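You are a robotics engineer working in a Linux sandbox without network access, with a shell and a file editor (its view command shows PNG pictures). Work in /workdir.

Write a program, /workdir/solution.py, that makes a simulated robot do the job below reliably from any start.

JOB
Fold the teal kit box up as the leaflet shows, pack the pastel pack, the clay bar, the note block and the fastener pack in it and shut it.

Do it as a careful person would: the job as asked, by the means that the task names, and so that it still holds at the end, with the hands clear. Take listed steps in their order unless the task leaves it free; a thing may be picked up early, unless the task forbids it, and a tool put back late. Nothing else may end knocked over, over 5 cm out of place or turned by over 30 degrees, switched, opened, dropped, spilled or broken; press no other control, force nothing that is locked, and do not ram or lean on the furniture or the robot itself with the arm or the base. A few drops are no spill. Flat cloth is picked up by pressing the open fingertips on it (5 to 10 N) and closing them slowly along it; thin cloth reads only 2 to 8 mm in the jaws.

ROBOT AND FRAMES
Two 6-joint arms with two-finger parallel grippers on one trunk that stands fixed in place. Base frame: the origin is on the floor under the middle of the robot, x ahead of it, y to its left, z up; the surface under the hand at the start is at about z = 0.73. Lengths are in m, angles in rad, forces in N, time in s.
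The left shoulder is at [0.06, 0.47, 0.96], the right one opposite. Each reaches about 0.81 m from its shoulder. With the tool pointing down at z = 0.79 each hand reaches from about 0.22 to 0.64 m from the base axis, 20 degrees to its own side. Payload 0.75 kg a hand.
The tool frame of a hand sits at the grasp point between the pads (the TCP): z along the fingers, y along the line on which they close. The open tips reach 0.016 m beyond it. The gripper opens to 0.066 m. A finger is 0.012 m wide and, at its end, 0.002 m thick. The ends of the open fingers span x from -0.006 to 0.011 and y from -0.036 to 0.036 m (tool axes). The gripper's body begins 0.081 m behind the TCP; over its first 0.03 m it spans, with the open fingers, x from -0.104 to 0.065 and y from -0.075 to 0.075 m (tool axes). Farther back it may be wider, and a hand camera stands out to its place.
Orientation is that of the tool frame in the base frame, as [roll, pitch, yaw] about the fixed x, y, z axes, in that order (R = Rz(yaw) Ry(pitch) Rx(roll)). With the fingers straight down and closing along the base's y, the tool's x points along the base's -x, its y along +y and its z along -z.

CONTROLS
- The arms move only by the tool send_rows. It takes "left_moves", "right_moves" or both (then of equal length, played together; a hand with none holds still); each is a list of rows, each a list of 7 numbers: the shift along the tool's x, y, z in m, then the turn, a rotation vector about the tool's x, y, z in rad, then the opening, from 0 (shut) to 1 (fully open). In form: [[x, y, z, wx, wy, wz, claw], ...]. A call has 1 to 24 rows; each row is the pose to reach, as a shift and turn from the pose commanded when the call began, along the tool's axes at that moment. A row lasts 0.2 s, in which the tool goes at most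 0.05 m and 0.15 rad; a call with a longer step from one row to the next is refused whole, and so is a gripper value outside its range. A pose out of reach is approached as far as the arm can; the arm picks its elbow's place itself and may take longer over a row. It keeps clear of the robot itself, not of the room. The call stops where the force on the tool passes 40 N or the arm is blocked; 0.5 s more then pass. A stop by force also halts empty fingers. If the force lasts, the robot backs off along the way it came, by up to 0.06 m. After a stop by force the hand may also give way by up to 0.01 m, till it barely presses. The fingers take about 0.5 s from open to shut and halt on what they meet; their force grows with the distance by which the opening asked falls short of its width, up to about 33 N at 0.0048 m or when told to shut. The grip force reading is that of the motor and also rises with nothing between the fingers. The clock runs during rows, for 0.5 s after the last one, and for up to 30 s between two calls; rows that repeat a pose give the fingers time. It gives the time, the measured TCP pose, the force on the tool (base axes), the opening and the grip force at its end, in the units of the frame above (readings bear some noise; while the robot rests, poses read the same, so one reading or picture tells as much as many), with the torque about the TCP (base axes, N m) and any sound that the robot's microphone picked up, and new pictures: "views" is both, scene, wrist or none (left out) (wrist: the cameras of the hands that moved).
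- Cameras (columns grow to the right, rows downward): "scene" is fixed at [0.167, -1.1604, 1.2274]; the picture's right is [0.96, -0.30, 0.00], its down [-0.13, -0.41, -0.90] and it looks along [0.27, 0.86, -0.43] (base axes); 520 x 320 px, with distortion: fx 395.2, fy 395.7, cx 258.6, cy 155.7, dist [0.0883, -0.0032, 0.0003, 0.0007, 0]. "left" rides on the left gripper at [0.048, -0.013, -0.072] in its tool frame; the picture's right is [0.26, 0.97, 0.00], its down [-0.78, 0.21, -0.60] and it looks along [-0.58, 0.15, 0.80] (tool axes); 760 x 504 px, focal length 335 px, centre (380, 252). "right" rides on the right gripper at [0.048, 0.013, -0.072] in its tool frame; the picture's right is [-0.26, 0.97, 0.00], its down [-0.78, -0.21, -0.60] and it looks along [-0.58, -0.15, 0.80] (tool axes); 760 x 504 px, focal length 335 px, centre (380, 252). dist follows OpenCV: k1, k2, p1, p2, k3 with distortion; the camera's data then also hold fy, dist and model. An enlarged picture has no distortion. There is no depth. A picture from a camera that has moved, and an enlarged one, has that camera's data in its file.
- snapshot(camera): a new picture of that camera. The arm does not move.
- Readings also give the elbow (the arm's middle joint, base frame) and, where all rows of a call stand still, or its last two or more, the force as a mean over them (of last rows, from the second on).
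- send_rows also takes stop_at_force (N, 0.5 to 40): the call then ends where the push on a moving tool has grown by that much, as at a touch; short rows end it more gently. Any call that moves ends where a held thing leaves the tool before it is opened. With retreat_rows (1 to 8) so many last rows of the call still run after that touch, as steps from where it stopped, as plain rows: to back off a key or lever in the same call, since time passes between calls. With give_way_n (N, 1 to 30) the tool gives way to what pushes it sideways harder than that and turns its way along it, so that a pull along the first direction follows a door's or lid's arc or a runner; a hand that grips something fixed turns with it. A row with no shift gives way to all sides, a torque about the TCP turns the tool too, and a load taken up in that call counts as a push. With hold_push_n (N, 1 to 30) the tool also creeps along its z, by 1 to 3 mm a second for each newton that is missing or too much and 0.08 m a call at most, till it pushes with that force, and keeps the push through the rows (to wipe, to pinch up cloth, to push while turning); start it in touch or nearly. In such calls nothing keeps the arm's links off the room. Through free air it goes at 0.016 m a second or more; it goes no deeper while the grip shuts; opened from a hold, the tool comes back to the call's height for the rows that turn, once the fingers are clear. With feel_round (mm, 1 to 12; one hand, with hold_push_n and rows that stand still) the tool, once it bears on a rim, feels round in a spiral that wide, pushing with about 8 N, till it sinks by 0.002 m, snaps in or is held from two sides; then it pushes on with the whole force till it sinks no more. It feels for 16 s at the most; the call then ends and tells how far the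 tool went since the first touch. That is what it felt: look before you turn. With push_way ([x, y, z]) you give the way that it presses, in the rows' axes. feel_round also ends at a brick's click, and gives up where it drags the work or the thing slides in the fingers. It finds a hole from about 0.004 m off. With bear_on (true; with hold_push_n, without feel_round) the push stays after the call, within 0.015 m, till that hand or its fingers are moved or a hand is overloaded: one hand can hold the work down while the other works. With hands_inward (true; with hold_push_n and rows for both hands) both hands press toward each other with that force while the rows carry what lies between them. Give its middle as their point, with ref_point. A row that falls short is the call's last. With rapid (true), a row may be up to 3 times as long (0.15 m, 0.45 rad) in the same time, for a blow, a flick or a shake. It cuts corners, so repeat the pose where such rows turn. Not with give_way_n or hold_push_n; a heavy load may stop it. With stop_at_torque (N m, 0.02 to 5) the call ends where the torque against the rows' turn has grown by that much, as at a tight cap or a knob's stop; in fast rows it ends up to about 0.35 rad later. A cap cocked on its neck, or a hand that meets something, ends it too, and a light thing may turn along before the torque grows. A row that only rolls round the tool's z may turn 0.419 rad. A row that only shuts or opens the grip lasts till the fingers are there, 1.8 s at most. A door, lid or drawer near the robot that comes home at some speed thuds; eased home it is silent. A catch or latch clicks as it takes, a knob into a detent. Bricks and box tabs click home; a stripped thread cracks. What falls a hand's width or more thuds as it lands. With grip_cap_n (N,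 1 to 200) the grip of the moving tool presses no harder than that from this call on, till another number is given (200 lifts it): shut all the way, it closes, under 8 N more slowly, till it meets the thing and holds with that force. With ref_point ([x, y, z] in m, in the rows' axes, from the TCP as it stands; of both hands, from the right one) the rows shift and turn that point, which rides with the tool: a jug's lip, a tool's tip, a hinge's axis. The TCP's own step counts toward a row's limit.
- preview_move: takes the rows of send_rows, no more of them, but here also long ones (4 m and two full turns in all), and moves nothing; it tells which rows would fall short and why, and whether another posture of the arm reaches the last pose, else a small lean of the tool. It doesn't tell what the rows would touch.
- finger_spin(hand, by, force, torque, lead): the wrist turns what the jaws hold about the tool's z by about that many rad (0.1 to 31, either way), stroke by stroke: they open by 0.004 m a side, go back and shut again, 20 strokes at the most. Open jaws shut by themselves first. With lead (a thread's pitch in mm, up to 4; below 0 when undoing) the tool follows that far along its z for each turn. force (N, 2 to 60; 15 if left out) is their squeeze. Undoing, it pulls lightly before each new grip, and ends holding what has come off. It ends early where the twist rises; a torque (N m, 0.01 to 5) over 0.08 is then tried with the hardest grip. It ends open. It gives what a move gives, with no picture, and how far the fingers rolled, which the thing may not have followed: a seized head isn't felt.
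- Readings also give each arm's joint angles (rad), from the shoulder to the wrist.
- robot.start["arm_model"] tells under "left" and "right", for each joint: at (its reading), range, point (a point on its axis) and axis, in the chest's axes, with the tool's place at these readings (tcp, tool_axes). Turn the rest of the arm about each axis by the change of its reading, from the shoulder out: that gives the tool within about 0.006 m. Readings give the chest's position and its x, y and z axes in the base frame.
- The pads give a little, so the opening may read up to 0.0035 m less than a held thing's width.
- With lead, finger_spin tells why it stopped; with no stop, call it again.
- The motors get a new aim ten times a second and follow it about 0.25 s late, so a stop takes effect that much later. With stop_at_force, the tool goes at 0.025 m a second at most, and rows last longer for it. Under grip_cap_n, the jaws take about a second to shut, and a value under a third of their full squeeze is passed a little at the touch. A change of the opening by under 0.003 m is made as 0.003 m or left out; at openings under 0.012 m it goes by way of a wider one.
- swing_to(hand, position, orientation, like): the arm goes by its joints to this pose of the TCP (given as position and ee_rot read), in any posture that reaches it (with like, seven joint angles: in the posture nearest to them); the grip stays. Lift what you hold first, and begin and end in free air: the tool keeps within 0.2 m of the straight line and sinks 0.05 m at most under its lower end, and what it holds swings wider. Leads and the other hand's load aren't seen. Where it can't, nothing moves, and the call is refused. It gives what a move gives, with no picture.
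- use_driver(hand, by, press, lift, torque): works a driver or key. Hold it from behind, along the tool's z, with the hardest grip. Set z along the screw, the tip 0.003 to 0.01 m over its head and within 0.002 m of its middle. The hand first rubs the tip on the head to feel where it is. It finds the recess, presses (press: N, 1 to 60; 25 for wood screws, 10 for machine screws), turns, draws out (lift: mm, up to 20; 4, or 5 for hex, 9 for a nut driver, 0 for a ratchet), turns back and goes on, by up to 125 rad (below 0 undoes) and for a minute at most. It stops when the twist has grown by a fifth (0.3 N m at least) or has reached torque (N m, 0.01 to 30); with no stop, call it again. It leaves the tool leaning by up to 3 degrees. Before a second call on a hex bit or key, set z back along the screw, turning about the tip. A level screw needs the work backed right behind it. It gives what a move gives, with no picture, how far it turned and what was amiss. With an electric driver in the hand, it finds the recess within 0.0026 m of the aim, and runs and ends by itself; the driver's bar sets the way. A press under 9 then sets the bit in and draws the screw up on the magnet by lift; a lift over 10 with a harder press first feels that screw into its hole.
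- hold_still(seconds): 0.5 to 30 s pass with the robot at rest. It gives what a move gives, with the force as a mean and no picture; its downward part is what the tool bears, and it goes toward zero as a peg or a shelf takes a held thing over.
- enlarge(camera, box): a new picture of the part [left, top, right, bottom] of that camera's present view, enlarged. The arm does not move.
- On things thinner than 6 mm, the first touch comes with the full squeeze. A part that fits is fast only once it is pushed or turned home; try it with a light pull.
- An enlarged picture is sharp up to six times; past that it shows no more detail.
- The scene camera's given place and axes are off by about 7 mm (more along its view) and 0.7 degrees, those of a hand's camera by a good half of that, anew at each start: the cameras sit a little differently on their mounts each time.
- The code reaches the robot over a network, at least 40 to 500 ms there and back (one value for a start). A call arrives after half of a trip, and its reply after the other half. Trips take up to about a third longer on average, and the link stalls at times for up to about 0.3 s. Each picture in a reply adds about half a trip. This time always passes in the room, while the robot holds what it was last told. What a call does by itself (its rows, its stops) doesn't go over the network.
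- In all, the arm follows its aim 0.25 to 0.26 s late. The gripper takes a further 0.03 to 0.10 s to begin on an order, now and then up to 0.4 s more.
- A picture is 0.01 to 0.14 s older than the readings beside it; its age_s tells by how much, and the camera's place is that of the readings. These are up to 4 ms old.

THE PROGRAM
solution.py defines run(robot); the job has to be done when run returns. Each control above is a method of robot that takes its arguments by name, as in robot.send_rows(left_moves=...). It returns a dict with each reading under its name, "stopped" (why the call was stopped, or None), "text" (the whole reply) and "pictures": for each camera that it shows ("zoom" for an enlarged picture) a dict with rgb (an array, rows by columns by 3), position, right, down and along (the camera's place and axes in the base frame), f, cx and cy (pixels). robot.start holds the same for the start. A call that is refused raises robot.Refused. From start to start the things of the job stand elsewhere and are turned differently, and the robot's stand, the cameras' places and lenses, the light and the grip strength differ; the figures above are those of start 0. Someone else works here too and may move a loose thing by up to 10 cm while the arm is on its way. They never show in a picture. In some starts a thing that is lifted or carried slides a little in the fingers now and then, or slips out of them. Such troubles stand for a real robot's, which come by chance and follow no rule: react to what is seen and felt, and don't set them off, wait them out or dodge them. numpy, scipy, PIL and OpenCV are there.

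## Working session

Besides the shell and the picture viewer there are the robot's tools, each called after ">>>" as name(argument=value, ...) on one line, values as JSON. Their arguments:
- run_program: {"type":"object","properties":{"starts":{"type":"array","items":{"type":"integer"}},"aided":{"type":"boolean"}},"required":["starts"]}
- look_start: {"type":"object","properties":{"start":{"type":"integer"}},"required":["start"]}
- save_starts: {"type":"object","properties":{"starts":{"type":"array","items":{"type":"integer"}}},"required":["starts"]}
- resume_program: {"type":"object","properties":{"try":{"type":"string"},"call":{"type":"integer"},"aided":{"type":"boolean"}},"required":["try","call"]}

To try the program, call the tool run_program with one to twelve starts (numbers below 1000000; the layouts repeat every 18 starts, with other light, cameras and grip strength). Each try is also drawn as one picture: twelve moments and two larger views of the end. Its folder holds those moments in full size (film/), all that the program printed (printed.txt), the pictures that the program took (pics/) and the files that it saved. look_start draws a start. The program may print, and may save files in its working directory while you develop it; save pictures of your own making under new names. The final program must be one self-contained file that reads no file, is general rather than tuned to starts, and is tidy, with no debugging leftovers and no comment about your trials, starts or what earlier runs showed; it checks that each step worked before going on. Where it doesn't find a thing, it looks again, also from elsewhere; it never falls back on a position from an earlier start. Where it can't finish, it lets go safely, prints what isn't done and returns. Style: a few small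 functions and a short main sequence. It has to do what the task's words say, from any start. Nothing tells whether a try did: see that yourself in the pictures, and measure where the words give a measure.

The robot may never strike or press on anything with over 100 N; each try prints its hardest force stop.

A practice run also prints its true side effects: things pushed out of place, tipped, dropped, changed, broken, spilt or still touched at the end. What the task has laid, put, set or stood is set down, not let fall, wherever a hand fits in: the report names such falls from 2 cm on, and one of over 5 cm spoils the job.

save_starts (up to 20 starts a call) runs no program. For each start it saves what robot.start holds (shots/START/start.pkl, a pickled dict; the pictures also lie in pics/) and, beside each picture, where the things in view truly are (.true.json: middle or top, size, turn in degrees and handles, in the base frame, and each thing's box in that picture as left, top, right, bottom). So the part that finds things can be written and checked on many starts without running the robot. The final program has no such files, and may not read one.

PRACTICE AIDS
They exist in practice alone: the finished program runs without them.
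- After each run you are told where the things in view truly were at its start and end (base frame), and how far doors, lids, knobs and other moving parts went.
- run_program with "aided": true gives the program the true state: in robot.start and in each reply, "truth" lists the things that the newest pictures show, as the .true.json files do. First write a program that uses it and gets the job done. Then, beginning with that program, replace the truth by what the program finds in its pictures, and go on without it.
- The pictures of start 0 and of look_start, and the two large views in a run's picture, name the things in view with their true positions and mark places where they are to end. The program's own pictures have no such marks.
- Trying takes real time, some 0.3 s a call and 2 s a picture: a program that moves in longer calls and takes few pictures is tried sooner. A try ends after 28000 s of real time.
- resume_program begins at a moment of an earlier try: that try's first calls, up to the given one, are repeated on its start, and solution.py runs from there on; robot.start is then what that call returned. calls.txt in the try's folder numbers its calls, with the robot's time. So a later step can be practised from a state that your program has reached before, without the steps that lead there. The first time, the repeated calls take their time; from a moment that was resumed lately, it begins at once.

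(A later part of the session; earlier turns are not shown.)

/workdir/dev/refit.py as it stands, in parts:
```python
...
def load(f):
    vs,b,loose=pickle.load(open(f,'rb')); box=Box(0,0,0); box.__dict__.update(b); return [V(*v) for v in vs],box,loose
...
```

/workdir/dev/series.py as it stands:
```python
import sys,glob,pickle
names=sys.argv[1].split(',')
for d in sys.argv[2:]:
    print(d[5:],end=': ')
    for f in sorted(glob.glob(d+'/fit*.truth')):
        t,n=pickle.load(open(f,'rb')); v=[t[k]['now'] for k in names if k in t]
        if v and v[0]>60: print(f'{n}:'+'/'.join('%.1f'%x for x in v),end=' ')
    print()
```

```bash
cd /workdir && cat src/30_vision.py src/40_survey.py src/45_track.py; grep -n "def press_front" -A16 old/src_067/55_fold.py; grep -n "press_front" old/src_067/70_main.py
```

```text
# ---------------------------------------------------------------- pictures

Camera = namedtuple("Camera", "t R f centre")
MOUNTS = {s: (vec(48.3, -12.8 * s, -72.4), Rotation.from_matrix(
    [[0.256 * s, -0.7756, -0.577], [0.9667, 0.2055 * s, 0.1526 * s], [0, -0.5969, 0.8023]]).as_matrix()) for s in (1, -1)}


def project(cam, points):
    q = (points - cam.t) @ cam.R
    return q[..., :2] / np.maximum(q[..., 2:], 1e-3) * cam.f + cam.centre


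def onto_level(cam, pixels, z):
    rays = np.c_[(pixels - cam.centre) / cam.f, np.ones(len(pixels))] @ cam.R.T
    return cam.t + rays * ((z - cam.t[2]) / np.minimum(rays[:, 2:], -1e-3))


def sample(image, pixels, how=cv2.INTER_LINEAR):
    q = (pixels - 0.5).astype(np.float32).reshape(len(pixels), -1, 2)
    return cv2.remap(image, q[..., 0], q[..., 1], how)


def draw(cam, shape, solids):
    """The mask that these convex solids cover."""
    mask = np.zeros(shape[:2], np.uint8)
    for corners in solids:
        depth = (corners - cam.t) @ cam.R[:, 2] - 10
        near, far = depth < 0, depth >= 0
        if far.any():
            f = (depth[far, None] / (depth[far, None] - depth[None, near]))[..., None]
            cut = corners[far, None] * (1 - f) + corners[None, near] * f
            pixels = project(cam, np.vstack([corners[far], cut.reshape(-1, 3)]))
            cv2.fillConvexPoly(mask, cv2.convexHull(np.round((pixels - 0.5) * 8).astype(np.int32)), 1, shift=3)
    return mask


def tealness(rgb):
    cold = (rgb[..., 1] + rgb[..., 2]) / 2
    return (cold - rgb[..., 0]) / (cold + rgb[..., 0] + 8)


class View:
    """One picture of a hand's camera, with the arm's readings at that moment."""

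    def __init__(self, hands, arm):
        picture = hands.robot.snapshot(camera=arm.name)["pictures"][arm.name]
        self.arm, self.q, self.width = arm, arm.q, arm.width
        self.rgb = cv2.GaussianBlur(picture["rgb"].astype(np.float32), (0, 0), 0.8)
        self.f, self.centre = picture["f"], vec(picture["cx"], picture["cy"])

    def mounted(self, mount):
        """The camera in the frame of the TCP."""
        t, R = MOUNTS[self.arm.side]
        return Camera(t + mount[:3], rotv(mount[3:] / 1000) @ R, self.f, self.centre)

    def camera(self, offset=None, mount=None):
        cam = self.mounted(self.arm.mount if mount is None else mount)
        p, R = self.arm.chain(self.q + (self.arm.offset if offset is None else offset) / 1000)[:2]
        return cam._replace(t=p + R @ (cam.t - TIP), R=R @ cam.R)


def nudged(cam, x):
    return cam._replace(t=cam.t + x[:3], R=rotv(x[3:6] / 1000) @ cam.R)


def steepest(level, allowed, reach):
    """For profiles sampled every half pixel from -reach-5 to reach+5: where the best allowed rise is, or nan."""
    i = np.arange(10, level.shape[1] - 10)
    at = i / 2 - reach - 5
    before, rise, after = (level[:, i + d + 1] - level[:, i + d - 1] for d in (-1, 0, 1))
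    score = np.where(allowed(i) & (rise >= before) & (rise >= after), rise / (level[:, i + 6] + 1), 0)
    best = (np.arange(len(level)), (score * np.exp(-0.5 * (at / reach) ** 2)).argmax(1))
    fine = 0.25 * (before - after)[best] / np.minimum((before - 2 * rise + after)[best], -1e-6)
    return np.where(score[best] > 0.05, at[best[1]] + fine, np.nan)


def profiles(image, pixels, normals, reach):
    return sample(image, pixels[:, None] + normals[:, None] * np.arange(-reach - 5, reach + 5.1, 0.5)[:, None])


def across(cam, points, directions):
    """Pixels of the points, and unit normals there to lines in these directions."""
    pixels = project(cam, points)
    d = project(cam, points + 0.1 * directions) - pixels
    return pixels, d[:, ::-1] * (1, -1) / (np.linalg.norm(d, axis=1)[:, None] + 1e-9)


def finger_edges(width):
    """Points, directions and sides of the fingers' outline as the hand's camera sees it, in the frame of the TCP."""
    rows = []
    for s in (1, -1):
        y = width / 2 + 0.14
        rows += [(8.27 + 0.206 * d, s * (y + 2.3 + 0.425 * d), 15.6 - d, 0.206, 0.425 * s, -1, s) for d in np.linspace(2, 26, 14)]
        rows += [(x, s * y, 15.6, 1, 0, 0, s) for x in np.linspace(0, 6.8, 8)]
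        rows += [(-1.5 - 0.347 * d, s * (y + 0.094 * d), 15.6 - d, -0.347, 0.094 * s, -1, s) for d in np.linspace(2, 50, 18)]
    rows = np.array(rows)
    return rows[:, :3], rows[:, 3:6], rows[:, 6]


def match_fingers(views, mount, reach):
    """Finds the open fingers' outline in the mean of the views; gives the residuals as a function of the mount."""
    view, bright = views[0], np.mean([v.rgb.max(2) for v in views], 0)
    points, directions, side = finger_edges(view.width)
    cam = view.mounted(mount)
    pixels, normals = across(cam, points, directions)
    inside = project(cam, np.c_[side * 0 + 4, side * (view.width / 2 + 2), side * 0])
    normals *= np.sign(np.sum((pixels - inside) * normals, 1))[:, None]
    level = profiles(bright, pixels, normals, reach)
    shift = steepest(level, lambda i: level[:, i + 5] > np.maximum(1.5 * level[:, i - 5], 0.55 * np.median(bright)), reach)
    ok = np.isfinite(shift)
    target = np.sum(pixels * normals, 1)[ok] + shift[ok]
    return lambda m: np.sum(project(view.mounted(m), points[ok]) * normals[ok], 1) - target


def outline(cam, shape, box):
    """The box's outer edge in a picture: panel numbers, points on the blank and outward normals in the picture."""
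    panel, flat = RIM[:, 0].astype(int), np.c_[RIM[:, 1:3], np.zeros(len(RIM))]
    middle = box.place(panel, flat)
    pixels, normals = across(cam, middle, box.place(panel, flat + np.c_[RIM[:, 3:], flat[:, 2]]) - middle)
    upper = np.sign(np.sum((project(cam, box.place(panel, flat + (0, 0, 1))) - pixels) * normals, 1))
    mask, found = draw(cam, shape, box.solids()), []
    for s in (1, -1):
        points = np.c_[flat[:, :2], s * upper * CARD / 2]
        pixels = project(cam, box.place(panel, points))
        covered = sample(mask, pixels[:, None] + s * normals[:, None] * vec(-2, 2, 4, 6)[:, None], cv2.INTER_NEAREST)
        ok = ((covered == (1, 0, 0, 0)).all(1) & ((middle - cam.t) @ cam.R[:, 2] > 25)
              & (pixels > 8).all(1) & (pixels < vec(shape[1], shape[0]) - 8).all(1))
        found.append((panel[ok], points[ok], s * normals[ok]))
    return [np.concatenate(part) for part in zip(*found)]


def match_box(view, cam, box, reach):
    """Finds the edge between teal card and lighter ground; gives the residuals as a function of camera and box."""
    panel, points, normals = outline(cam, view.rgb.shape, box)
    if not len(panel):
        return lambda c, b: np.zeros(0)
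    pixels = project(cam, box.place(panel, points))
    colours = profiles(view.rgb, pixels, normals, reach)
    red, teal = colours[..., 0], tealness(colours)
    shift = steepest(red, lambda i: ((np.maximum(teal[:, i - 6], teal[:, i - 10]) > 0.17) & (teal[:, i + 6] < 0.12)
                                     & (red[:, i + 4] > 1.6 * red[:, i - 4]) & (red[:, i + 6] > 45)), reach)
    ok = np.isfinite(shift)
    target = np.sum(pixels * normals, 1)[ok] + shift[ok]
    return lambda c, b: np.sum(project(c, b.place(panel[ok], points[ok])) * normals[ok], 1) - target


def register(view, box):
    """Matches one view of the flat blank, with the camera's pose free; None if it does not fit."""
    start, x, box = view.camera(), np.zeros(6), search([view], box, {})
    for reach in (40, 30, 20, 12, 6, 3):
        match = match_box(view, nudged(start, x), box, reach)
        x, _, r = gauss_newton(lambda y: match(nudged(start, y), box), x, vec(12, 12, 8, 50, 50, 50), 0, reach / 4, 4)
    return match if (np.abs(r) < 1).sum() > max(50, 0.6 * len(r)) else None


def calibrate(hands, views, box):
    """Fits joint offsets, camera mounts and the blank's place to the views; gives the blank."""
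    arms = (hands.left, hands.right)
    fingers = {}
    for arm in arms:
        own = [v for v in views if v.arm is arm]
        for reach in (45, 25, 14, 8, 4, 3):
            fingers[arm] = match_fingers(own, arm.mount, reach)
            arm.mount, _, r = gauss_newton(fingers[arm], arm.mount, vec(3, 3, 3, 5, 5, 5), 0, reach / 4)
        DEBUG("  fingers", arm.name, np.sum(np.abs(r) < 1), len(r), np.median(np.abs(r)) * 10, arm.mount)
        if np.sum(np.abs(r) < 1) < 62:
            raise Failed(f"the {arm.name} fingers are not seen well enough")
    matches = [(v, m) for v in views if (m := register(v, box))]
    if min(sum(v.arm is arm for v, _ in matches) for arm in arms) < 3:
        raise Failed("the blank is not seen well enough")

    def residual(x):
        part = {arm: x[4 + 12 * i:16 + 12 * i] for i, arm in enumerate(arms)}
        return np.concatenate([m(v.camera(*np.split(part[v.arm], 2)), Box(*x[:4])) for v, m in matches]
                              + [3 * fingers[arm](part[arm][6:]) for arm in arms])

    mean = np.r_[box.x, box.y, box.yaw, box.z, np.zeros(24)]
    sigma = np.r_[20, 20, 5, 3, np.tile([15, 10, 10, 40, 40, 40, 3, 3, 3, 5, 5, 5], 2)]
    x = mean + np.r_[np.zeros(10), hands.left.mount, np.zeros(6), hands.right.mount]
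    for scale in (20, 4, 1.5):
        x, _, r = gauss_newton(residual, x, sigma, mean, scale, 2)
    if np.mean(np.abs(r) < 2) < 0.7:
        raise Failed("the views of the blank do not agree")
    hands.left.offset, hands.left.mount, hands.right.offset, hands.right.mount = np.split(x[4:], 4)
    DEBUG("calibrated", len(matches), len(views), np.median(np.abs(r)), x.round(1))
    return Box(*x[:4])


# ---------------------------------------------------------------- finding the blank

def looking_at(point, R, distance):
    """The pose with these axes from which the camera sees the point past the open fingers."""
    return Pose(point - R @ (unit((-0.3, 0, 0.95)) * distance + vec(48, 0, -72) - TIP), R, OPEN)


def park(hands, arm):
    """Takes a hand out of the other's way; the left one then overlooks the goods."""
    pose = Pose(vec(340, 310, 1030), axes(0, 0, 90), OPEN) if arm.side > 0 else Pose(vec(290, -370, 1040), DOWN, OPEN)
    if np.linalg.norm(arm.pose.p - pose.p) > 1:
        hands.swing(arm, pose)


def view_at(hands, arm, pose):
    hands.swing(arm, pose)
    hands.stay(arm)
    return View(hands, arm)


def find_blank(hands):
    """Where the flat blank roughly lies."""
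    guesses = [Box(x, y, yaw) for x in range(230, 500, 50) for y in range(-320, 30, 50) for yaw in (-30, 0, 30)]
    for x, y in ((390, -150), (390, -40), (360, -270), (480, -150)):
        view = view_at(hands, hands.right, looking_at(vec(x, y, TABLE), DOWN, 410))
        maps = card_maps([view])
        box = search([view], max(guesses, key=partial(overlap, maps)), {})
        if overlap(maps, box) > 0.5 * overlap([(cam, card * 0 + 1) for cam, card in maps], box) > 200:
            return box
    raise Failed("the blank is not found")


def table_colour(views):
    """The colour cast of a camera, taken from the grey table."""
    grid = np.mgrid[200:600:8, -250:300:8, TABLE:TABLE + 1].reshape(3, -1).T
    colours = np.vstack([sample(v.rgb, project(v.camera(), grid))[:, 0] for v in views])
    colours = colours[(colours.min(1) > 45) & (tealness(colours) < 0.12)]
    return np.median(colours / colours.mean(1, keepdims=True), 0)


def survey(hands):
    """Finds the blank, takes views of it from many postures of both arms, and calibrates on them."""
    looks = {hands.right: ((0, 15, 180, 290), (-90, 20, 120, 250), (-90, 25, -110, 230), (180, 10, -150, 200),
                           (90, 15, 170, 220), (-150, 30, 150, 230), (0, 25, -140, 260)),
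             hands.left: ((90, 25, 180, 290), (60, 35, 110, 250), (110, 35, -150, 230), (130, 35, 150, 210),
                          (90, 45, 90, 230), (45, 35, 170, 250), (100, 30, 60, 280))}
    park(hands, hands.left)
    box, views = find_blank(hands), []
    middle = vec(np.clip(box.x + 30, 350, 380), np.clip(box.y, -200, -100), TABLE)
    for arm in looks:
        own = []
        for toward, lean, camera, distance in looks[arm]:
            poses = (looking_at(middle + (0, d * arm.side, 0), axes(toward, lean, camera), distance) for d in range(0, 200, 20))
            own += [view_at(hands, arm, pose) for pose in list(filter(arm.reaches, poses))[:1]]
        arm.white = table_colour(own)
        views += own
        park(hands, arm)
    return calibrate(hands, views, box)


# ---------------------------------------------------------------- following the box

def card_and_ground(rgb):
    """Masks of teal card and of light ground; what is dark is neither."""
    card = (tealness(rgb) > 0.2) & (np.abs(rgb[..., 1] - rgb[..., 2]) < 0.25 * rgb.max(2))
    return card, ~card & (rgb.max(2) > 70)


def card_maps(views, scale=0.25):
    """For each view, scaled down: the camera, and a map that is +1 on card and -1 on ground."""
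    maps = []
    for view in views:
        cam = view.camera()
        card, ground = card_and_ground(cv2.resize(view.rgb, None, fx=scale, fy=scale, interpolation=cv2.INTER_AREA))
        maps.append((cam._replace(f=cam.f * scale, centre=cam.centre * scale), card.astype(float) - ground))
    return maps


def overlap(maps, box):
    solids = box.solids()
    return sum(np.sum(draw(cam, card.shape, solids) * card) for cam, card in maps)


def search(views, box, loose, steps=(32, 16, 8, 4, 2)):
    """Coarse place of the box and angles of the loose creases (name: range), by the area that it covers."""
    maps = card_maps(views)
    for step in steps:
        while step:
            moved = [box.moved(box.x + x, box.y + y, box.yaw + turned / 2)
                     for x, y, turned in step * np.vstack([np.zeros(3), np.eye(3), -np.eye(3)])]
            best = int(np.argmax([overlap(maps, b) for b in moved]))
            box = moved[best]
            if best == 0:
                break
        for name, (low, high) in loose.items() if step in (0, 2, 8) else ():
            now = box.fold(name)
            box = max((box.folded({name: a}) for a in [now, *np.arange(low, high + 1, 6)]),
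                      key=lambda b: overlap(maps, b) - 0.15 * abs(b.fold(name) - now))
    return box


def fit_edges(views, box, loose):
    """Fits the box's place and its creases to the views' edges; gives the box and the edge points' residuals."""
    names = [name for name in PANELS if name in loose or box.fold(name)]
    cams = [v.camera() for v in views]

    def unpack(x):
        return (Box(x[0], x[1], x[2], box.z, dict(zip(names, x[3:]))),
                [nudged(cam, y) for cam, y in zip(cams, x[3 + len(names):].reshape(-1, 6))])

    x = mean = np.r_[box.x, box.y, box.yaw, [box.fold(name) for name in names], np.zeros(6 * len(views))]
    sigma = np.r_[10, 10, 5, [12 if name in loose else 3 for name in names], np.tile([0.5] * 3 + [2] * 3, len(views))]
    for reach in (12, 6, 3):
        guess, seen_from = unpack(x)
        matches = [match_box(v, cam, guess, reach) for v, cam in zip(views, seen_from)]

        def residual(y):
            b, c = unpack(y)
            return np.concatenate([match(cam, b) for match, cam in zip(matches, c)])

        x, _, r = gauss_newton(residual, x, sigma, mean, reach / 4, 2)
    return unpack(x)[0], r


def fit(views, box, loose):
    """The best fit from the guesses that the box is as expected, is folded otherwise or has moved; and whether it is good."""
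    guesses = (box, search(views, box, loose, (0, 4, 2)), search(views, box, loose))
    maps = card_maps(views, 0.5)
    found, r = max((fit_edges(views, guess, loose) for guess in guesses),
                   key=lambda result: overlap(maps, result[0]) / 3 + np.sum(np.abs(result[1]) < 1))
    DEBUG_FIT(views, box, loose, found, r)
    return found, np.sum(np.abs(r) < 1) > max(60, 0.6 * len(r))


def view_from(hands, arm, point, toward, slant=35, distance=300):
    """A view of the point from this heading, `slant` off the vertical."""
    camera = point + Rz(toward) @ Ry(slant) @ vec(0, 0, distance)
    camera[2] = max(camera[2], TABLE + 245)
    poses = [Pose(camera - R @ (MOUNTS[arm.side][0] - TIP), R, OPEN)
             for R in (axes(toward, slant - less, toward) for less in (26, 34, 42, 50))]
    return view_at(hands, arm, arm.first_reached(poses))


def scene_masks(hands):
    """Where the fixed camera sees card, and where the bright, bare table."""
    rgb = cv2.GaussianBlur(hands.robot.snapshot(camera="scene")["pictures"]["scene"]["rgb"].astype(np.float32), (0, 0), 1)
    bright = rgb.min(2) > 0.75 * np.percentile(rgb.min(2), 90)
    return card_and_ground(rgb)[0], cv2.erode(bright.astype(np.uint8), np.ones((5, 5))) > 0


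def observe(hands, box, loose):
    """Looks at the box with the right hand, again from elsewhere if need be, and gives it as it stands now."""
    hands.realign()
    park(hands, hands.left)
    for headings in ((-130, 155), (170, -115), (140, -150)):
        centre = vec(60, 0, 60) if box.fold("back") + box.fold("lid") > 25 else vec(60 * ("back" in loose), 0, 0)
        found, good = fit([view_from(hands, hands.right, box.origin + box.R @ centre, h) for h in headings], box, loose)
        if good and np.linalg.norm(found.origin - box.origin) < 40:
            hands.bare_table = scene_masks(hands)[1]
            return found
        if good or np.linalg.norm(found.origin - box.origin) < 120:
            box = box.moved(found.x, found.y, found.yaw)
    raise Failed("the box is not seen well enough")


def check_unmoved(hands):
    """Before the first touch after a look: has card appeared where the scene camera saw none?"""
    bare, hands.bare_table = hands.bare_table, None
    if bare is not None:
        appeared = np.sum(scene_masks(hands)[0] & bare)
        DEBUG_MOVED(appeared)
        if appeared > 15:
            raise Failed("the box has been moved")
137:def press_front(hands, box, meanwhile=lambda: None):
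138-    """Presses on the front wall's top, lightly at first and then so hard that the inner wall goes right down."""
139-    arm, top = hands.left, box.pose((-60, 25, 51), axes(90, 35, 90), 1.5)
140-    hands.swing(arm, raised(backed(top, 30), 30))
141-    hands.line(arm, raised(top, 6))
142-    hands.settle(arm)
143-    check_unmoved(hands)
144-    hands.line(arm, top._replace(push=vec(0, 0, -10)), speed=3)
145-    meanwhile()
146-    for force in (18, 26):
147-        hands.line(arm, top._replace(push=vec(0, 0, -force)), speed=3)
148-        hands.stay(arm)
149-        REP(hands, box, f'press {force} clicks {hands.clicks}', 'left')
150-    hands.line(arm, raised(top, 4), raised(backed(top, 30), 30))
151-    return box.folded({"front": 89, "top": 88, "inner": 92})
152-
153-
37:    Step("press the front wall home", BACK, press_front, {}, folded_to(("front", 84))),
```

```bash
cd /workdir; ls runs/076_start10 | head -40; cat runs/076_start10/printed.txt; tail -60 runs/076_start10/log.txt | cut -c1-220
```

```text
calls.txt
ck_0.pkl
ck_1.pkl
ck_10.pkl
ck_11.pkl
ck_12.pkl
ck_13.pkl
ck_14.pkl
ck_15.pkl
ck_16.pkl
ck_17.pkl
ck_18.pkl
ck_19.pkl
ck_2.pkl
ck_3.pkl
ck_4.pkl
ck_5.pkl
ck_6.pkl
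ck_7.pkl
ck_8.pkl
ck_9.pkl
film
film.png
fit01.jpg
fit01.pkl
fit01.truth
fit02.jpg
fit02.pkl
fit02.truth
fit03.jpg
fit03.pkl
fit03.truth
fit04.jpg
fit04.pkl
fit04.truth
fit05.jpg
fit05.pkl
fit05.truth
fit06.jpg
fit06.pkl
steps 19 failed tries 0 real s 872
  spot7 left pastel pack 422.4 132.7 86.4 740.4 [1.5 1.9]
[742] gripped:  box(-4 1 -0 y1 t0) |l 72 216 16 e 1 -1 -0 F 7 -3 0 w45.5 g6
[743] carried:  box(-4 1 -0 y1 t0) |l 29 7 62 e 0 1 -0 F -9 12 0 w45.5 g6
  spot8 left pastel pack 362.3 -35.6 85.0 786.1 [-38.6 -52.4]
  spot9 left pastel pack 366.2 -78.0 86.2 786.1 [ 1.4 -9.6]
  spot10 left pastel pack 362.3 -35.6 85.0 786.1 [-38.6 -52.4]
  spot11 left pastel pack 366.2 -78.0 86.2 786.1 [ 1.4 -9.6]
  fit24: 335.6 -101.2 -3.7 RS=96 n=345/424
[761] pack the pastel pack:  box(-4 1 -0 y1 t0)
  spot12 right pastel pack 367.3 -74.6 85.7 734.4 [1.  1.4]
  lies pastel pack [0.9 0.6 0. ] [  6.5 -10.6   3. ] [53.3 67.9  3. ]
checkpoint 16 at call 764
== 16 pack the fastener pack
  bring 335.6 -101.2 -3.7 to 329 -101.1
  spot13 left fastener pack 327.2 34.1 86.4 740.4 [0.6 1.8]
  spot14 left fastener pack 332.3 49.0 89.6 731.4 [-25.2 -34.9]
  spot15 left fastener pack 330.6 20.1 1.2 731.4 [-24.6 -35.4]
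  spot16 left fastener pack 326.9 35.1 86.7 740.4 [0.5 0.7]
[783] gripped:  box(-4 1 -0 y1 t0) |l -17 145 16 e 1 -0 -0 F -1 0 1 w31.1 g6
[787] carried:  box(-4 1 -0 y1 t0) |l -20 -30 58 e -0 1 -4 F 8 -15 -4 w31.5 g6
  appeared 2
  spot17 left fastener pack 319.3 -124.6 8.5 782.7 [-25.7 -42.5]
  spot18 left fastener pack 312.6 -140.9 86.6 782.7 [1.2 1.8]
  fit25: 335.1 -101.0 -3.8  n=356/440
[805] pack the fastener pack:  box(-3 1 -0 y1 t0)
  spot19 right fastener pack 314.2 -137.9 85.3 734.4 [ 1.4 -2.9]
  lies fastener pack [1.7 2.8 0. ] [-34.7 -63.5   3. ] [ -1.9 -13.    3. ]
checkpoint 17 at call 808
== 17 pack the clay bar
  bring 335.1 -101.0 -3.8 to 329 -100.7
  spot20 left clay bar 333.5 138.5 86.5 740.4 [0.7 0.2]
  spot21 left clay bar 335.4 119.2 83.8 731.4 [-22.  -53.2]
  spot22 left clay bar 332.6 137.7 86.7 740.4 [0.7 0.1]
[825] gripped:  box(-3 1 -0 y1 t0) |l -16 222 16 e 2 -0 0 F 3 -1 0 w29.7 g6
[827] carried:  box(-3 1 -0 y1 t0) |l -20 13 62 e -0 -1 0 F -7 11 0 w29.7 g6
  spot23 left clay bar 320.4 -86.9 8.4 786.5 [-22.2 -60.8]
  spot24 left clay bar 316.5 -73.8 86.6 786.5 [ 0.6 -5.4]
  spot25 left clay bar 316.5 -73.8 86.6 786.5 [ 0.6 -5.4]
  fit26: 335.1 -101.2 -3.8  n=350/432
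[845] pack the clay bar:  box(-3 1 -0 y1 t0)
  spot26 right clay bar 317.4 -70.7 86.0 734.4 [0.4 0.4]
  lies clay bar [ 0.3 -0.8  0. ] [-34.8  -5.8   3. ] [-4.6 64.3  3. ]
checkpoint 18 at call 848
== 18 shut the lid
  bring 335.1 -101.2 -3.8 to 329 -101.2
[868] turned: lid=38 box(-1 0 -0 y1 t0) |l -61 38 31 e 2 -2 -0 F -1 2 11 w8.8 g16
[870] half: lid=51 box(-1 0 -0 y1 t0) |l -61 38 31 e 2 -2 -0 F -1 1 11 w8.8 g16 |r -47 -17 119 e -2 -1 1 F 5 4 0 w65.8 g0
[880] stop: back=91 LLW=88 lid=55 RBE=90 top=82 box(-4 1 -0 y-1 t0) |l 83 24 33 e 1 -1 0 F 10 -10 -4 w1.8 g0 |r -53 -16 107 e 1 -1 2 F 3 2 -1 w65.8 g1
[882] tuck: lid=57 flap=68 box(-5 1 -0 y-2 t0) |l 82 24 33 e -0 -1 0 F 10 -10 -5 w1.4 g0 |r -39 -15 101 e -3 0 -0 F -5 -6 2 w33.9 g1
[884] tuck: back=89 lid=63 flap=88 box(-5 0 -0 y-2 t0) |l 82 24 34 e -0 -1 1 F 7 -5 -4 w1.4 g0 |r -35 -15 88 e -2 1 1 F -1 1 5 w40.3 g1
[886] tuck: lid=69 flap=112 box(-4 -1 -0 y-1 t0) |l 81 23 35 e -1 -2 2 F 11 -7 -4 w1.0 g0 |r -27 -17 75 e 1 -2 0 F -2 -0 4 w43.7 g1
[888] tuck: lid=74 box(-4 -1 -0 y-0 t0) |l 81 23 35 e -1 -2 2 F 10 -6 -4 w1.0 g0 |r -26 -17 64 e 1 -1 1 F -3 -1 7 w47.3 g2
[890] tuck: lid=80 flap=107 box(-4 -1 -0 y-0 t0) |l 81 22 35 e -1 -3 2 F 12 -9 -4 w1.0 g0 |r -28 -17 55 e -0 -1 1 F -2 0 7 w51.1 g2
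[892] tuck: back=91 flap=96 box(-4 -1 -0 y-0 t0) |l 80 22 36 e -2 -3 3 F 8 -8 -3 w1.8 g0 |r -34 -18 55 e 2 -4 -2 F -2 -4 3 w62.3 g1
[894] tuck: lid=86 flap=93 box(-5 -1 -0 y-0 t0) |l 80 22 36 e -2 -3 3 F 8 -8 -5 w1.8 g0 |r -37 -18 53 e 1 -3 -3 F -3 -4 3 w66.1 g0
[896] tuck: lid=89 flap=91 box(-5 -1 -0 y-0 t0) |l 80 22 36 e -2 -3 3 F 9 -7 -3 w1.8 g0 |r -38 -18 52 e -0 -2 -2 F -4 -4 3 w66.1 g0
[899] level: back=88 lid=95 flap=84 box(-5 -1 -0 y-0 t0) |l 95 56 121 e -2 -1 -0 F 9 -9 -4 w1.8 g0 |r -37 -18 48 e 1 -2 -2 F -1 -0 2 w66.1 g0
  fit27: 334.0 -103.3 -4.9 back=88 lid=91 n=329/455
[913] shut the lid: LBE=90 box(-4 1 -0 y1 t0)
checkpoint 19 at call 913
```

```bash
cd /workdir && ls runs/076_start10/pics | tail -5; ls runs/076_start10/film; tail -30 runs/076_start10/calls.txt | cut -c1-200; python3 dev/series.py "wall top,lid,back wall,lid flap,inner wall,front wall" runs/076_start10 runs/076_start12 2>&1 | cut -c1-250 | tail -20
```

```text
949_scene.png
950_scene.json
950_scene.png
951_zoom.json
951_zoom.png
00_0s.png
01_376s.png
02_613s.png
03_926s.png
04_1083s.png
05_1275s.png
06_1374s.png
07_1578s.png
08_1638s.png
09_1648s.png
10_1654s.png
11_1690s.png
886 1643.3 s snapshot
887 1644.7 s send_rows
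888 1644.9 s snapshot
889 1646.1 s send_rows
890 1646.3 s snapshot
891 1647.6 s send_rows
892 1647.8 s snapshot
893 1649.0 s send_rows
894 1649.2 s snapshot
895 1650.2 s send_rows
896 1650.5 s snapshot
897 1652.5 s send_rows
898 1653.6 s send_rows
899 1653.8 s snapshot
900 1666.8 s hold_still
901 1667.9 s send_rows
902 1669.8 s send_rows
903 1670.7 s swing_to
904 1671.7 s swing_to
905 1677.2 s send_rows
906 1679.3 s send_rows
907 1681.5 s send_rows
908 1682.6 s send_rows
909 1682.8 s snapshot
910 1686.3 s send_rows
911 1687.4 s send_rows
912 1687.6 s snapshot
913 1688.5 s snapshot
914 1688.9 s snapshot
915 1689.3 s enlarge
076_start10: 442:92.4/-0.0/-0.0/-0.0/86.7/89.3 463:92.4/-0.0/0.0/-0.0/86.7/89.3 494:90.5/-0.0/0.0/-0.0/88.5/89.3 529:88.9/0.0/-0.0/-0.0/90.1/89.3 554:86.2/0.1/21.2/-0.0/92.8/89.3 586:86.1/24.6/46.6/0.1/92.9/89.3 623:85.1/18.7/45.7/0.8/93.9/89.3 657:8
076_start12: 433:93.1/-0.1/-0.0/-0.0/86.0/89.3 453:93.1/0.0/-0.1/-0.0/86.0/89.3 487:91.4/-0.0/0.0/-0.0/87.7/89.3 523:89.6/0.0/-0.0/-0.0/89.4/89.3 544:89.6/-0.0/-0.1/-0.0/89.4/89.3 569:87.3/0.1/21.5/-0.0/91.8/89.3 587:85.5/-0.6/20.1/-0.0/93.5/89.3 619
```

View /workdir/runs/076_start10/film.png

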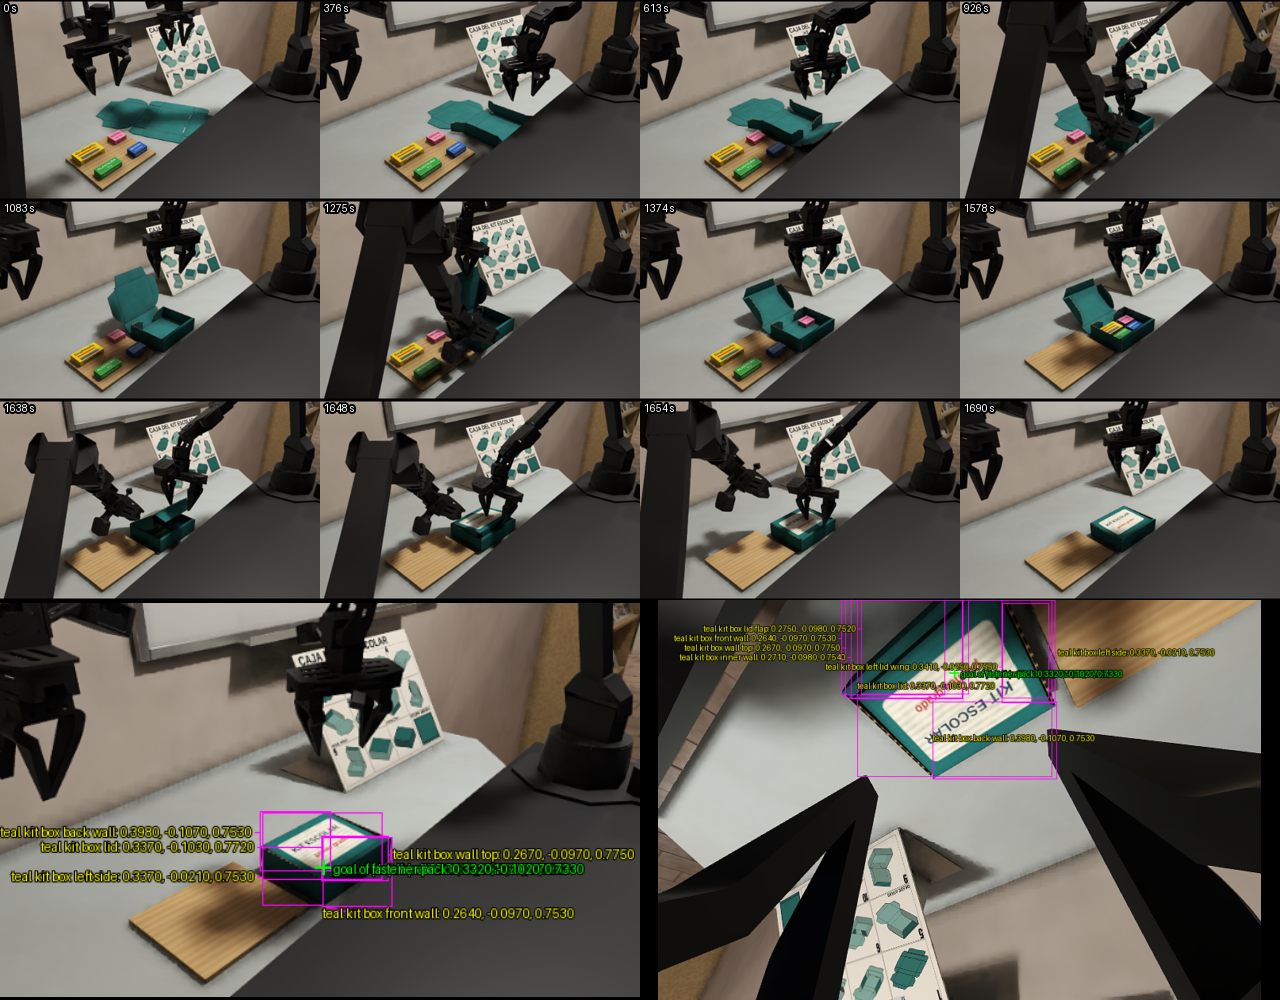

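```bash
cd /workdir && for r in runs/076_start1[0234567]; do echo $r; grep -E "tuck: .*w66|level|shut the lid:|fit.*back=8" $r/log.txt | sed -e 's/|l [^|]*//' | cut -c1-170; done; cat dev/series.py
```

```text
runs/076_start10
[894] tuck: lid=86 flap=93 box(-5 -1 -0 y-0 t0) |r -37 -18 53 e 1 -3 -3 F -3 -4 3 w66.1 g0
[896] tuck: lid=89 flap=91 box(-5 -1 -0 y-0 t0) |r -38 -18 52 e -0 -2 -2 F -4 -4 3 w66.1 g0
[899] level: back=88 lid=95 flap=84 box(-5 -1 -0 y-0 t0) |r -37 -18 48 e 1 -2 -2 F -1 -0 2 w66.1 g0
  fit27: 334.0 -103.3 -4.9 back=88 lid=91 n=329/455
[913] shut the lid: LBE=90 box(-4 1 -0 y1 t0)
runs/076_start12
[953] level: lid=95 flap=85 box(-11 3 0 y-0 t0) |r -37 -17 49 e 1 -1 -1 F 1 1 4 w65.9 g0
  fit30: 331.1 -105.5 -2.0 back=88 lid=94 n=354/416
[967] shut the lid:  box(-8 5 0 y1 t0)
runs/076_start13
[1016] tuck: lid=89 flap=90 RLW=90 box(-6 -1 0 y-1 t0) |r -37 -18 53 e 1 -3 -3 F -3 -5 4 w66.0 g0
[1018] tuck: back=89 lid=91 box(-6 -1 0 y-1 t0) |r -38 -18 51 e -0 -2 -3 F -3 -4 4 w66.0 g0
[1021] level: lid=94 flap=86 box(-6 -1 0 y-1 t0) |r -38 -17 49 e 0 -1 -2 F -1 1 5 w65.8 g0
  fit32: 320.8 -105.3 -1.7 back=88 lid=93 n=340/423
[1035] shut the lid: back=87 box(-1 1 0 y1 t0)
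runs/076_start14
[932] tuck: lid=88 flap=92 box(-10 -7 -1 y-1 t0) |r -37 -18 52 e 1 -3 -3 F -3 -4 2 w66.1 g0
[934] tuck: back=90 lid=90 box(-10 -7 -1 y-1 t0) |r -38 -18 52 e 0 -2 -3 F -3 -5 2 w66.1 g0
[937] level: back=88 lid=94 flap=86 box(-10 -7 -1 y-1 t0) |r -37 -17 50 e 1 -1 -1 F -1 -0 4 w66.1 g0
  fit28: 324.5 -104.5 -2.7 back=87 lid=92 n=356/449
[951] shut the lid:  box(-4 -4 -1 y-0 t0)
runs/076_start15
[940] level: lid=94 flap=86 box(2 -2 -1 y-0 t0) |r -36 -17 49 e 2 -2 -2 F -1 -1 6 w65.5 g0
  fit29: 322.4 -107.0 -3.0 back=87 lid=90 RS=93 n=315/399
[954] shut the lid: back=87 box(6 0 -1 y-0 t0)
[961] level: flap=84 box(6 0 -1 y-0 t0) |r -68 -18 49 e -2 -2 -1 F -0 -1 9 w65.4 g0
  fit30: 322.5 -106.6 -3.1 back=87 lid=91 n=312/454
[973] shut the lid:  box(5 -0 -1 y0 t0)
runs/076_start16
[971] tuck: lid=93 flap=87 box(-9 -0 1 y-2 t0) |r -38 -17 53 e -1 -2 -3 F -4 -4 2 w66.1 g0
[976] level:  box(-8 1 1 y-2 t0) |r -37 -16 51 e 1 -1 0 F 1 1 10 w65.3 g0
  fit30: 338.2 -105.9 -3.8 back=88 lid=92 RS=95 n=344/449
[990] shut the lid:  box(-7 2 1 y-0 t0)
runs/076_start17
[936] tuck: lid=90 flap=89 box(-6 -1 1 y-1 t0) |r -36 -18 52 e 1 -3 -3 F -2 -4 3 w66.1 g0
[938] tuck: lid=92 box(-6 -1 1 y-1 t0) |r -38 -18 51 e -0 -3 -3 F -3 -3 2 w66.1 g0
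[941] level: lid=95 flap=84 box(-6 -1 1 y-1 t0) |r -38 -18 48 e 1 -2 -2 F -2 -2 6 w66.1 g0
  fit29: 334.8 -101.7 -4.8 back=87 lid=91 n=318/419
[955] shut the lid:  box(-3 -0 1 y1 t0)
import sys,glob,pickle
names=sys.argv[1].split(',')
for d in sys.argv[2:]:
    print(d[5:],end=': ')
    for f in sorted(glob.glob(d+'/fit*.truth')):
        t,n=pickle.load(open(f,'rb')); v=[t[k]['now'] for k in names if k in t]
        if v and v[0]>60: print(f'{n}:'+'/'.join('%.1f'%x for x in v),end=' ')
    print()
```

```bash
cd /workdir && cat dev/goods.py; python3 dev/goods.py runs/076_start1[0234567] | cut -c1-200 | tail -50
```

```text
import sys,glob,pickle,numpy as np
for d in sys.argv[1:]:
    print(d); last={}
    for f in sorted(glob.glob(d+'/fit*.truth')):
        t,n=pickle.load(open(f,'rb')); b=t['teal kit box']; a=np.radians(b['yaw']+90); o=''
        for g in ('note block','pastel pack','fastener pack','clay bar'):
            if g not in t: continue
            p=(np.array(t[g]['centre'])-b['centre'])*1000; u,v=p[0]*np.cos(a)+p[1]*np.sin(a),-p[0]*np.sin(a)+p[1]*np.cos(a); y=(t[g]['yaw']-b['yaw']+90)%180-90
            if abs(v)<85 and (g not in last or np.abs(np.array([u,v,y])-last[g]).max()>2.1): o+=f' {g[:4]}({u:.0f} {v:.0f} y{y:.0f})'; last[g]=np.array([u,v,y])
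        if o: print('  ',n,o,end=';')
    print()
runs/076_start10
   726  note(24 -48 y-1);   760  past(30 28 y-1);   804  note(27 -50 y-4) fast(-19 -40 y0);   844  clay(-21 29 y0);
runs/076_start12
   784  note(22 -46 y0);   825  past(33 22 y-1);   865  note(25 -47 y-3) fast(-19 -42 y-1);   901  clay(-18 30 y-1);
runs/076_start13
   797  note(22 -45 y-1);   839  past(31 28 y0);   878  note(36 -52 y-19) past(34 26 y-1) fast(-16 -42 y-1);   969  clay(-22 31 y0);   1034  note(37 -50 y-16);
runs/076_start14
   761  note(24 -45 y-1);   799  past(28 25 y0);   845  note(26 -46 y-4) fast(-17 -41 y0);   884  clay(-20 30 y0);
runs/076_start15
   774  note(21 -47 y0);   809  past(29 25 y0);   850  note(25 -48 y-3) fast(-19 -43 y0);   888  past(31 23 y-3) clay(-20 32 y-1);
runs/076_start16
   759  note(27 -45 y1);   794  past(30 27 y2);   833  fast(-18 -42 y0);   927  clay(-19 33 y0);   989  note(29 -44 y1);
runs/076_start17
   744  note(24 -45 y0);   779  past(30 28 y1);   853  fast(-20 -41 y0);   889  clay(-23 31 y0);
```

```bash
cd /workdir && python3 -c "
import pickle,glob
t,n=pickle.load(open(sorted(glob.glob('runs/076_start10/fit*.truth'))[-1],'rb'))
for k,v in t.items(): print(k,v)
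" | cut -c1-420
```

```text
teal kit box {'name': 'teal kit box', 'centre': [0.33, -0.102, 0.731], 'size': [0.163, 0.133, 0.003], 'yaw': -94.0, 'tilt': 0, 'foot_top_z': [0.73, 0.733], 'n': 912}
pastel pack {'name': 'pastel pack', 'centre': [0.362, -0.076, 0.741], 'size': [0.078, 0.046, 0.017], 'yaw': -94.0, 'tilt': 0, 'foot_top_z': [0.733, 0.75], 'n': 912}
inside {'name': 'teal kit box inside', 'top': [0.332, -0.102, 0.733], 'size': [0.136, 0.096], 'yaw': -94.0, 'n': 912}
clay bar {'name': 'clay bar', 'centre': [0.312, -0.071, 0.742], 'size': [0.07, 0.03, 0.018], 'yaw': -94.0, 'tilt': 0, 'foot_top_z': [0.733, 0.751], 'n': 912}
note block {'name': 'note block', 'centre': [0.354, -0.153, 0.741], 'size': [0.046, 0.038, 0.017], 'yaw': -98.0, 'tilt': 0, 'foot_top_z': [0.733, 0.75], 'n': 912}
fastener pack {'name': 'fastener pack', 'centre': [0.309, -0.14, 0.742], 'size': [0.05, 0.032, 0.018], 'yaw': -94.0, 'tilt': 0, 'foot_top_z': [0.733, 0.751], 'n': 912}
school goods board {'name': 'school goods board', 'centre': [0.371, 0.092, 0.734], 'size': [0.19, 0.17, 0.009], 'yaw': -93.0, 'tilt': 0, 'foot_top_z': [0.73, 0.739], 'n': 859}
right side {'name': 'teal kit box right side', 'centre': [0.324, -0.183, 0.753], 'moves': 'turns', 'axis': [-1.0, 0.08, 0.0], 'pivot': [0.324, -0.183, 0.731], 'now': 91.2, 'shut_open': [90.0, 0.0], 'n': 909}
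front wall {'name': 'teal kit box front wall', 'centre': [0.264, -0.097, 0.753], 'moves': 'turns', 'axis': [0.08, 1.0, 0.0], 'pivot': [0.264, -0.097, 0.731], 'now': 89.4, 'shut_open': [90.0, 0.0], 'n': 912}
back wall {'name': 'teal kit box back wall', 'centre': [0.398, -0.107, 0.753], 'moves': 'turns', 'axis': [-0.08, -1.0, 0.0], 'pivot': [0.397, -0.107, 0.731], 'now': 87.3, 'shut_open': [90.0, 0.0], 'n': 912}
wall top {'name': 'teal kit box wall top', 'centre': [0.267, -0.097, 0.775], 'moves': 'turns', 'axis': [0.08, 1.0, 0.0], 'pivot': [0.263, -0.097, 0.774], 'now': 82.3, 'shut_open': [90.0, 0.0], 'n': 912}
right front ear {'name': 'teal kit box right front ear', 'centre': [0.265, -0.15, 0.752], 'handles': [[0.267, -0.129, 0.747]], 'moves': 'turns', 'axis': [0.0, -0.03, -1.0], 'pivot': [0.264, -0.177, 0.754], 'now': 89.6, 'shut_open': [90.0, 0.0], 'n': 764}
right back ear {'name': 'teal kit box right back ear', 'centre': [0.389, -0.164, 0.752], 'handles': [[0.391, -0.146, 0.748]], 'moves': 'turns', 'axis': [0.0, 0.02, 1.0], 'pivot': [0.387, -0.188, 0.754], 'now': 89.4, 'shut_open': [90.0, 0.0], 'n': 909}
left side {'name': 'teal kit box left side', 'centre': [0.337, -0.021, 0.753], 'moves': 'turns', 'axis': [1.0, -0.08, 0.0], 'pivot': [0.337, -0.021, 0.731], 'now': 90.6, 'shut_open': [90.0, 0.0], 'n': 912}
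inner wall {'name': 'teal kit box inner wall', 'centre': [0.271, -0.098, 0.754], 'handles': [[0.271, -0.098, 0.741]], 'moves': 'turns', 'axis': [0.08, 1.0, 0.0], 'pivot': [0.27, -0.098, 0.775], 'now': 96.6, 'shut_open': [90.0, 0.0], 'n': 912}
left front ear {'name': 'teal kit box left front ear', 'centre': [0.31, -0.055, 0.753], 'handles': [[0.311, -0.076, 0.744]], 'moves': 'turns', 'axis': [0.0, 0.01, 1.0], 'pivot': [0.308, -0.028, 0.754], 'now': 89.5, 'shut_open': [90.0, 0.0], 'n': 443}
left back ear {'name': 'teal kit box left back ear', 'centre': [0.398, -0.05, 0.753], 'handles': [[0.397, -0.068, 0.744]], 'moves': 'turns', 'axis': [0.0, 0.01, -1.0], 'pivot': [0.4, -0.026, 0.754], 'now': 89.5, 'shut_open': [90.0, 0.0], 'n': 912}
lid {'name': 'teal kit box lid', 'centre': [0.337, -0.103, 0.772], 'moves': 'turns', 'axis': [-0.08, -1.0, 0.0], 'pivot': [0.399, -0.107, 0.774], 'now': 95.4, 'shut_open': [90.0, 0.0], 'n': 912}
right lid wing {'name': 'teal kit box right lid wing', 'centre': [0.33, -0.179, 0.755], 'handles': [[0.32, -0.178, 0.744]], 'moves': 'turns', 'axis': [1.0, -0.08, 0.05], 'pivot': [0.331, -0.179, 0.772], 'now': 92.1, 'shut_open': [90.0, 0.0], 'n': 912}
kit box leaflet {'name': 'kit box leaflet', 'centre': [0.547, -0.553, 0.863], 'size': [0.42, 0.193, 0.265], 'yaw': -92.0, 'tilt': 0, 'foot_top_z': [0.73, 0.995], 'n': 850}
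left lid wing {'name': 'teal kit box left lid wing', 'centre': [0.341, -0.025, 0.755], 'handles': [[0.332, -0.024, 0.744]], 'moves': 'turns', 'axis': [-1.0, 0.08, -0.05], 'pivot': [0.343, -0.026, 0.772], 'now': 88.3, 'shut_open': [90.0, 0.0], 'n': 912}
lid flap {'name': 'teal kit box lid flap', 'centre': [0.275, -0.098, 0.752], 'handles': [[0.275, -0.098, 0.742]], 'moves': 'turns', 'axis': [-0.08, -1.0, 0.0], 'pivot': [0.276, -0.098, 0.769], 'now': 84.1, 'shut_open': [90.0, 0.0], 'n': 912}
```

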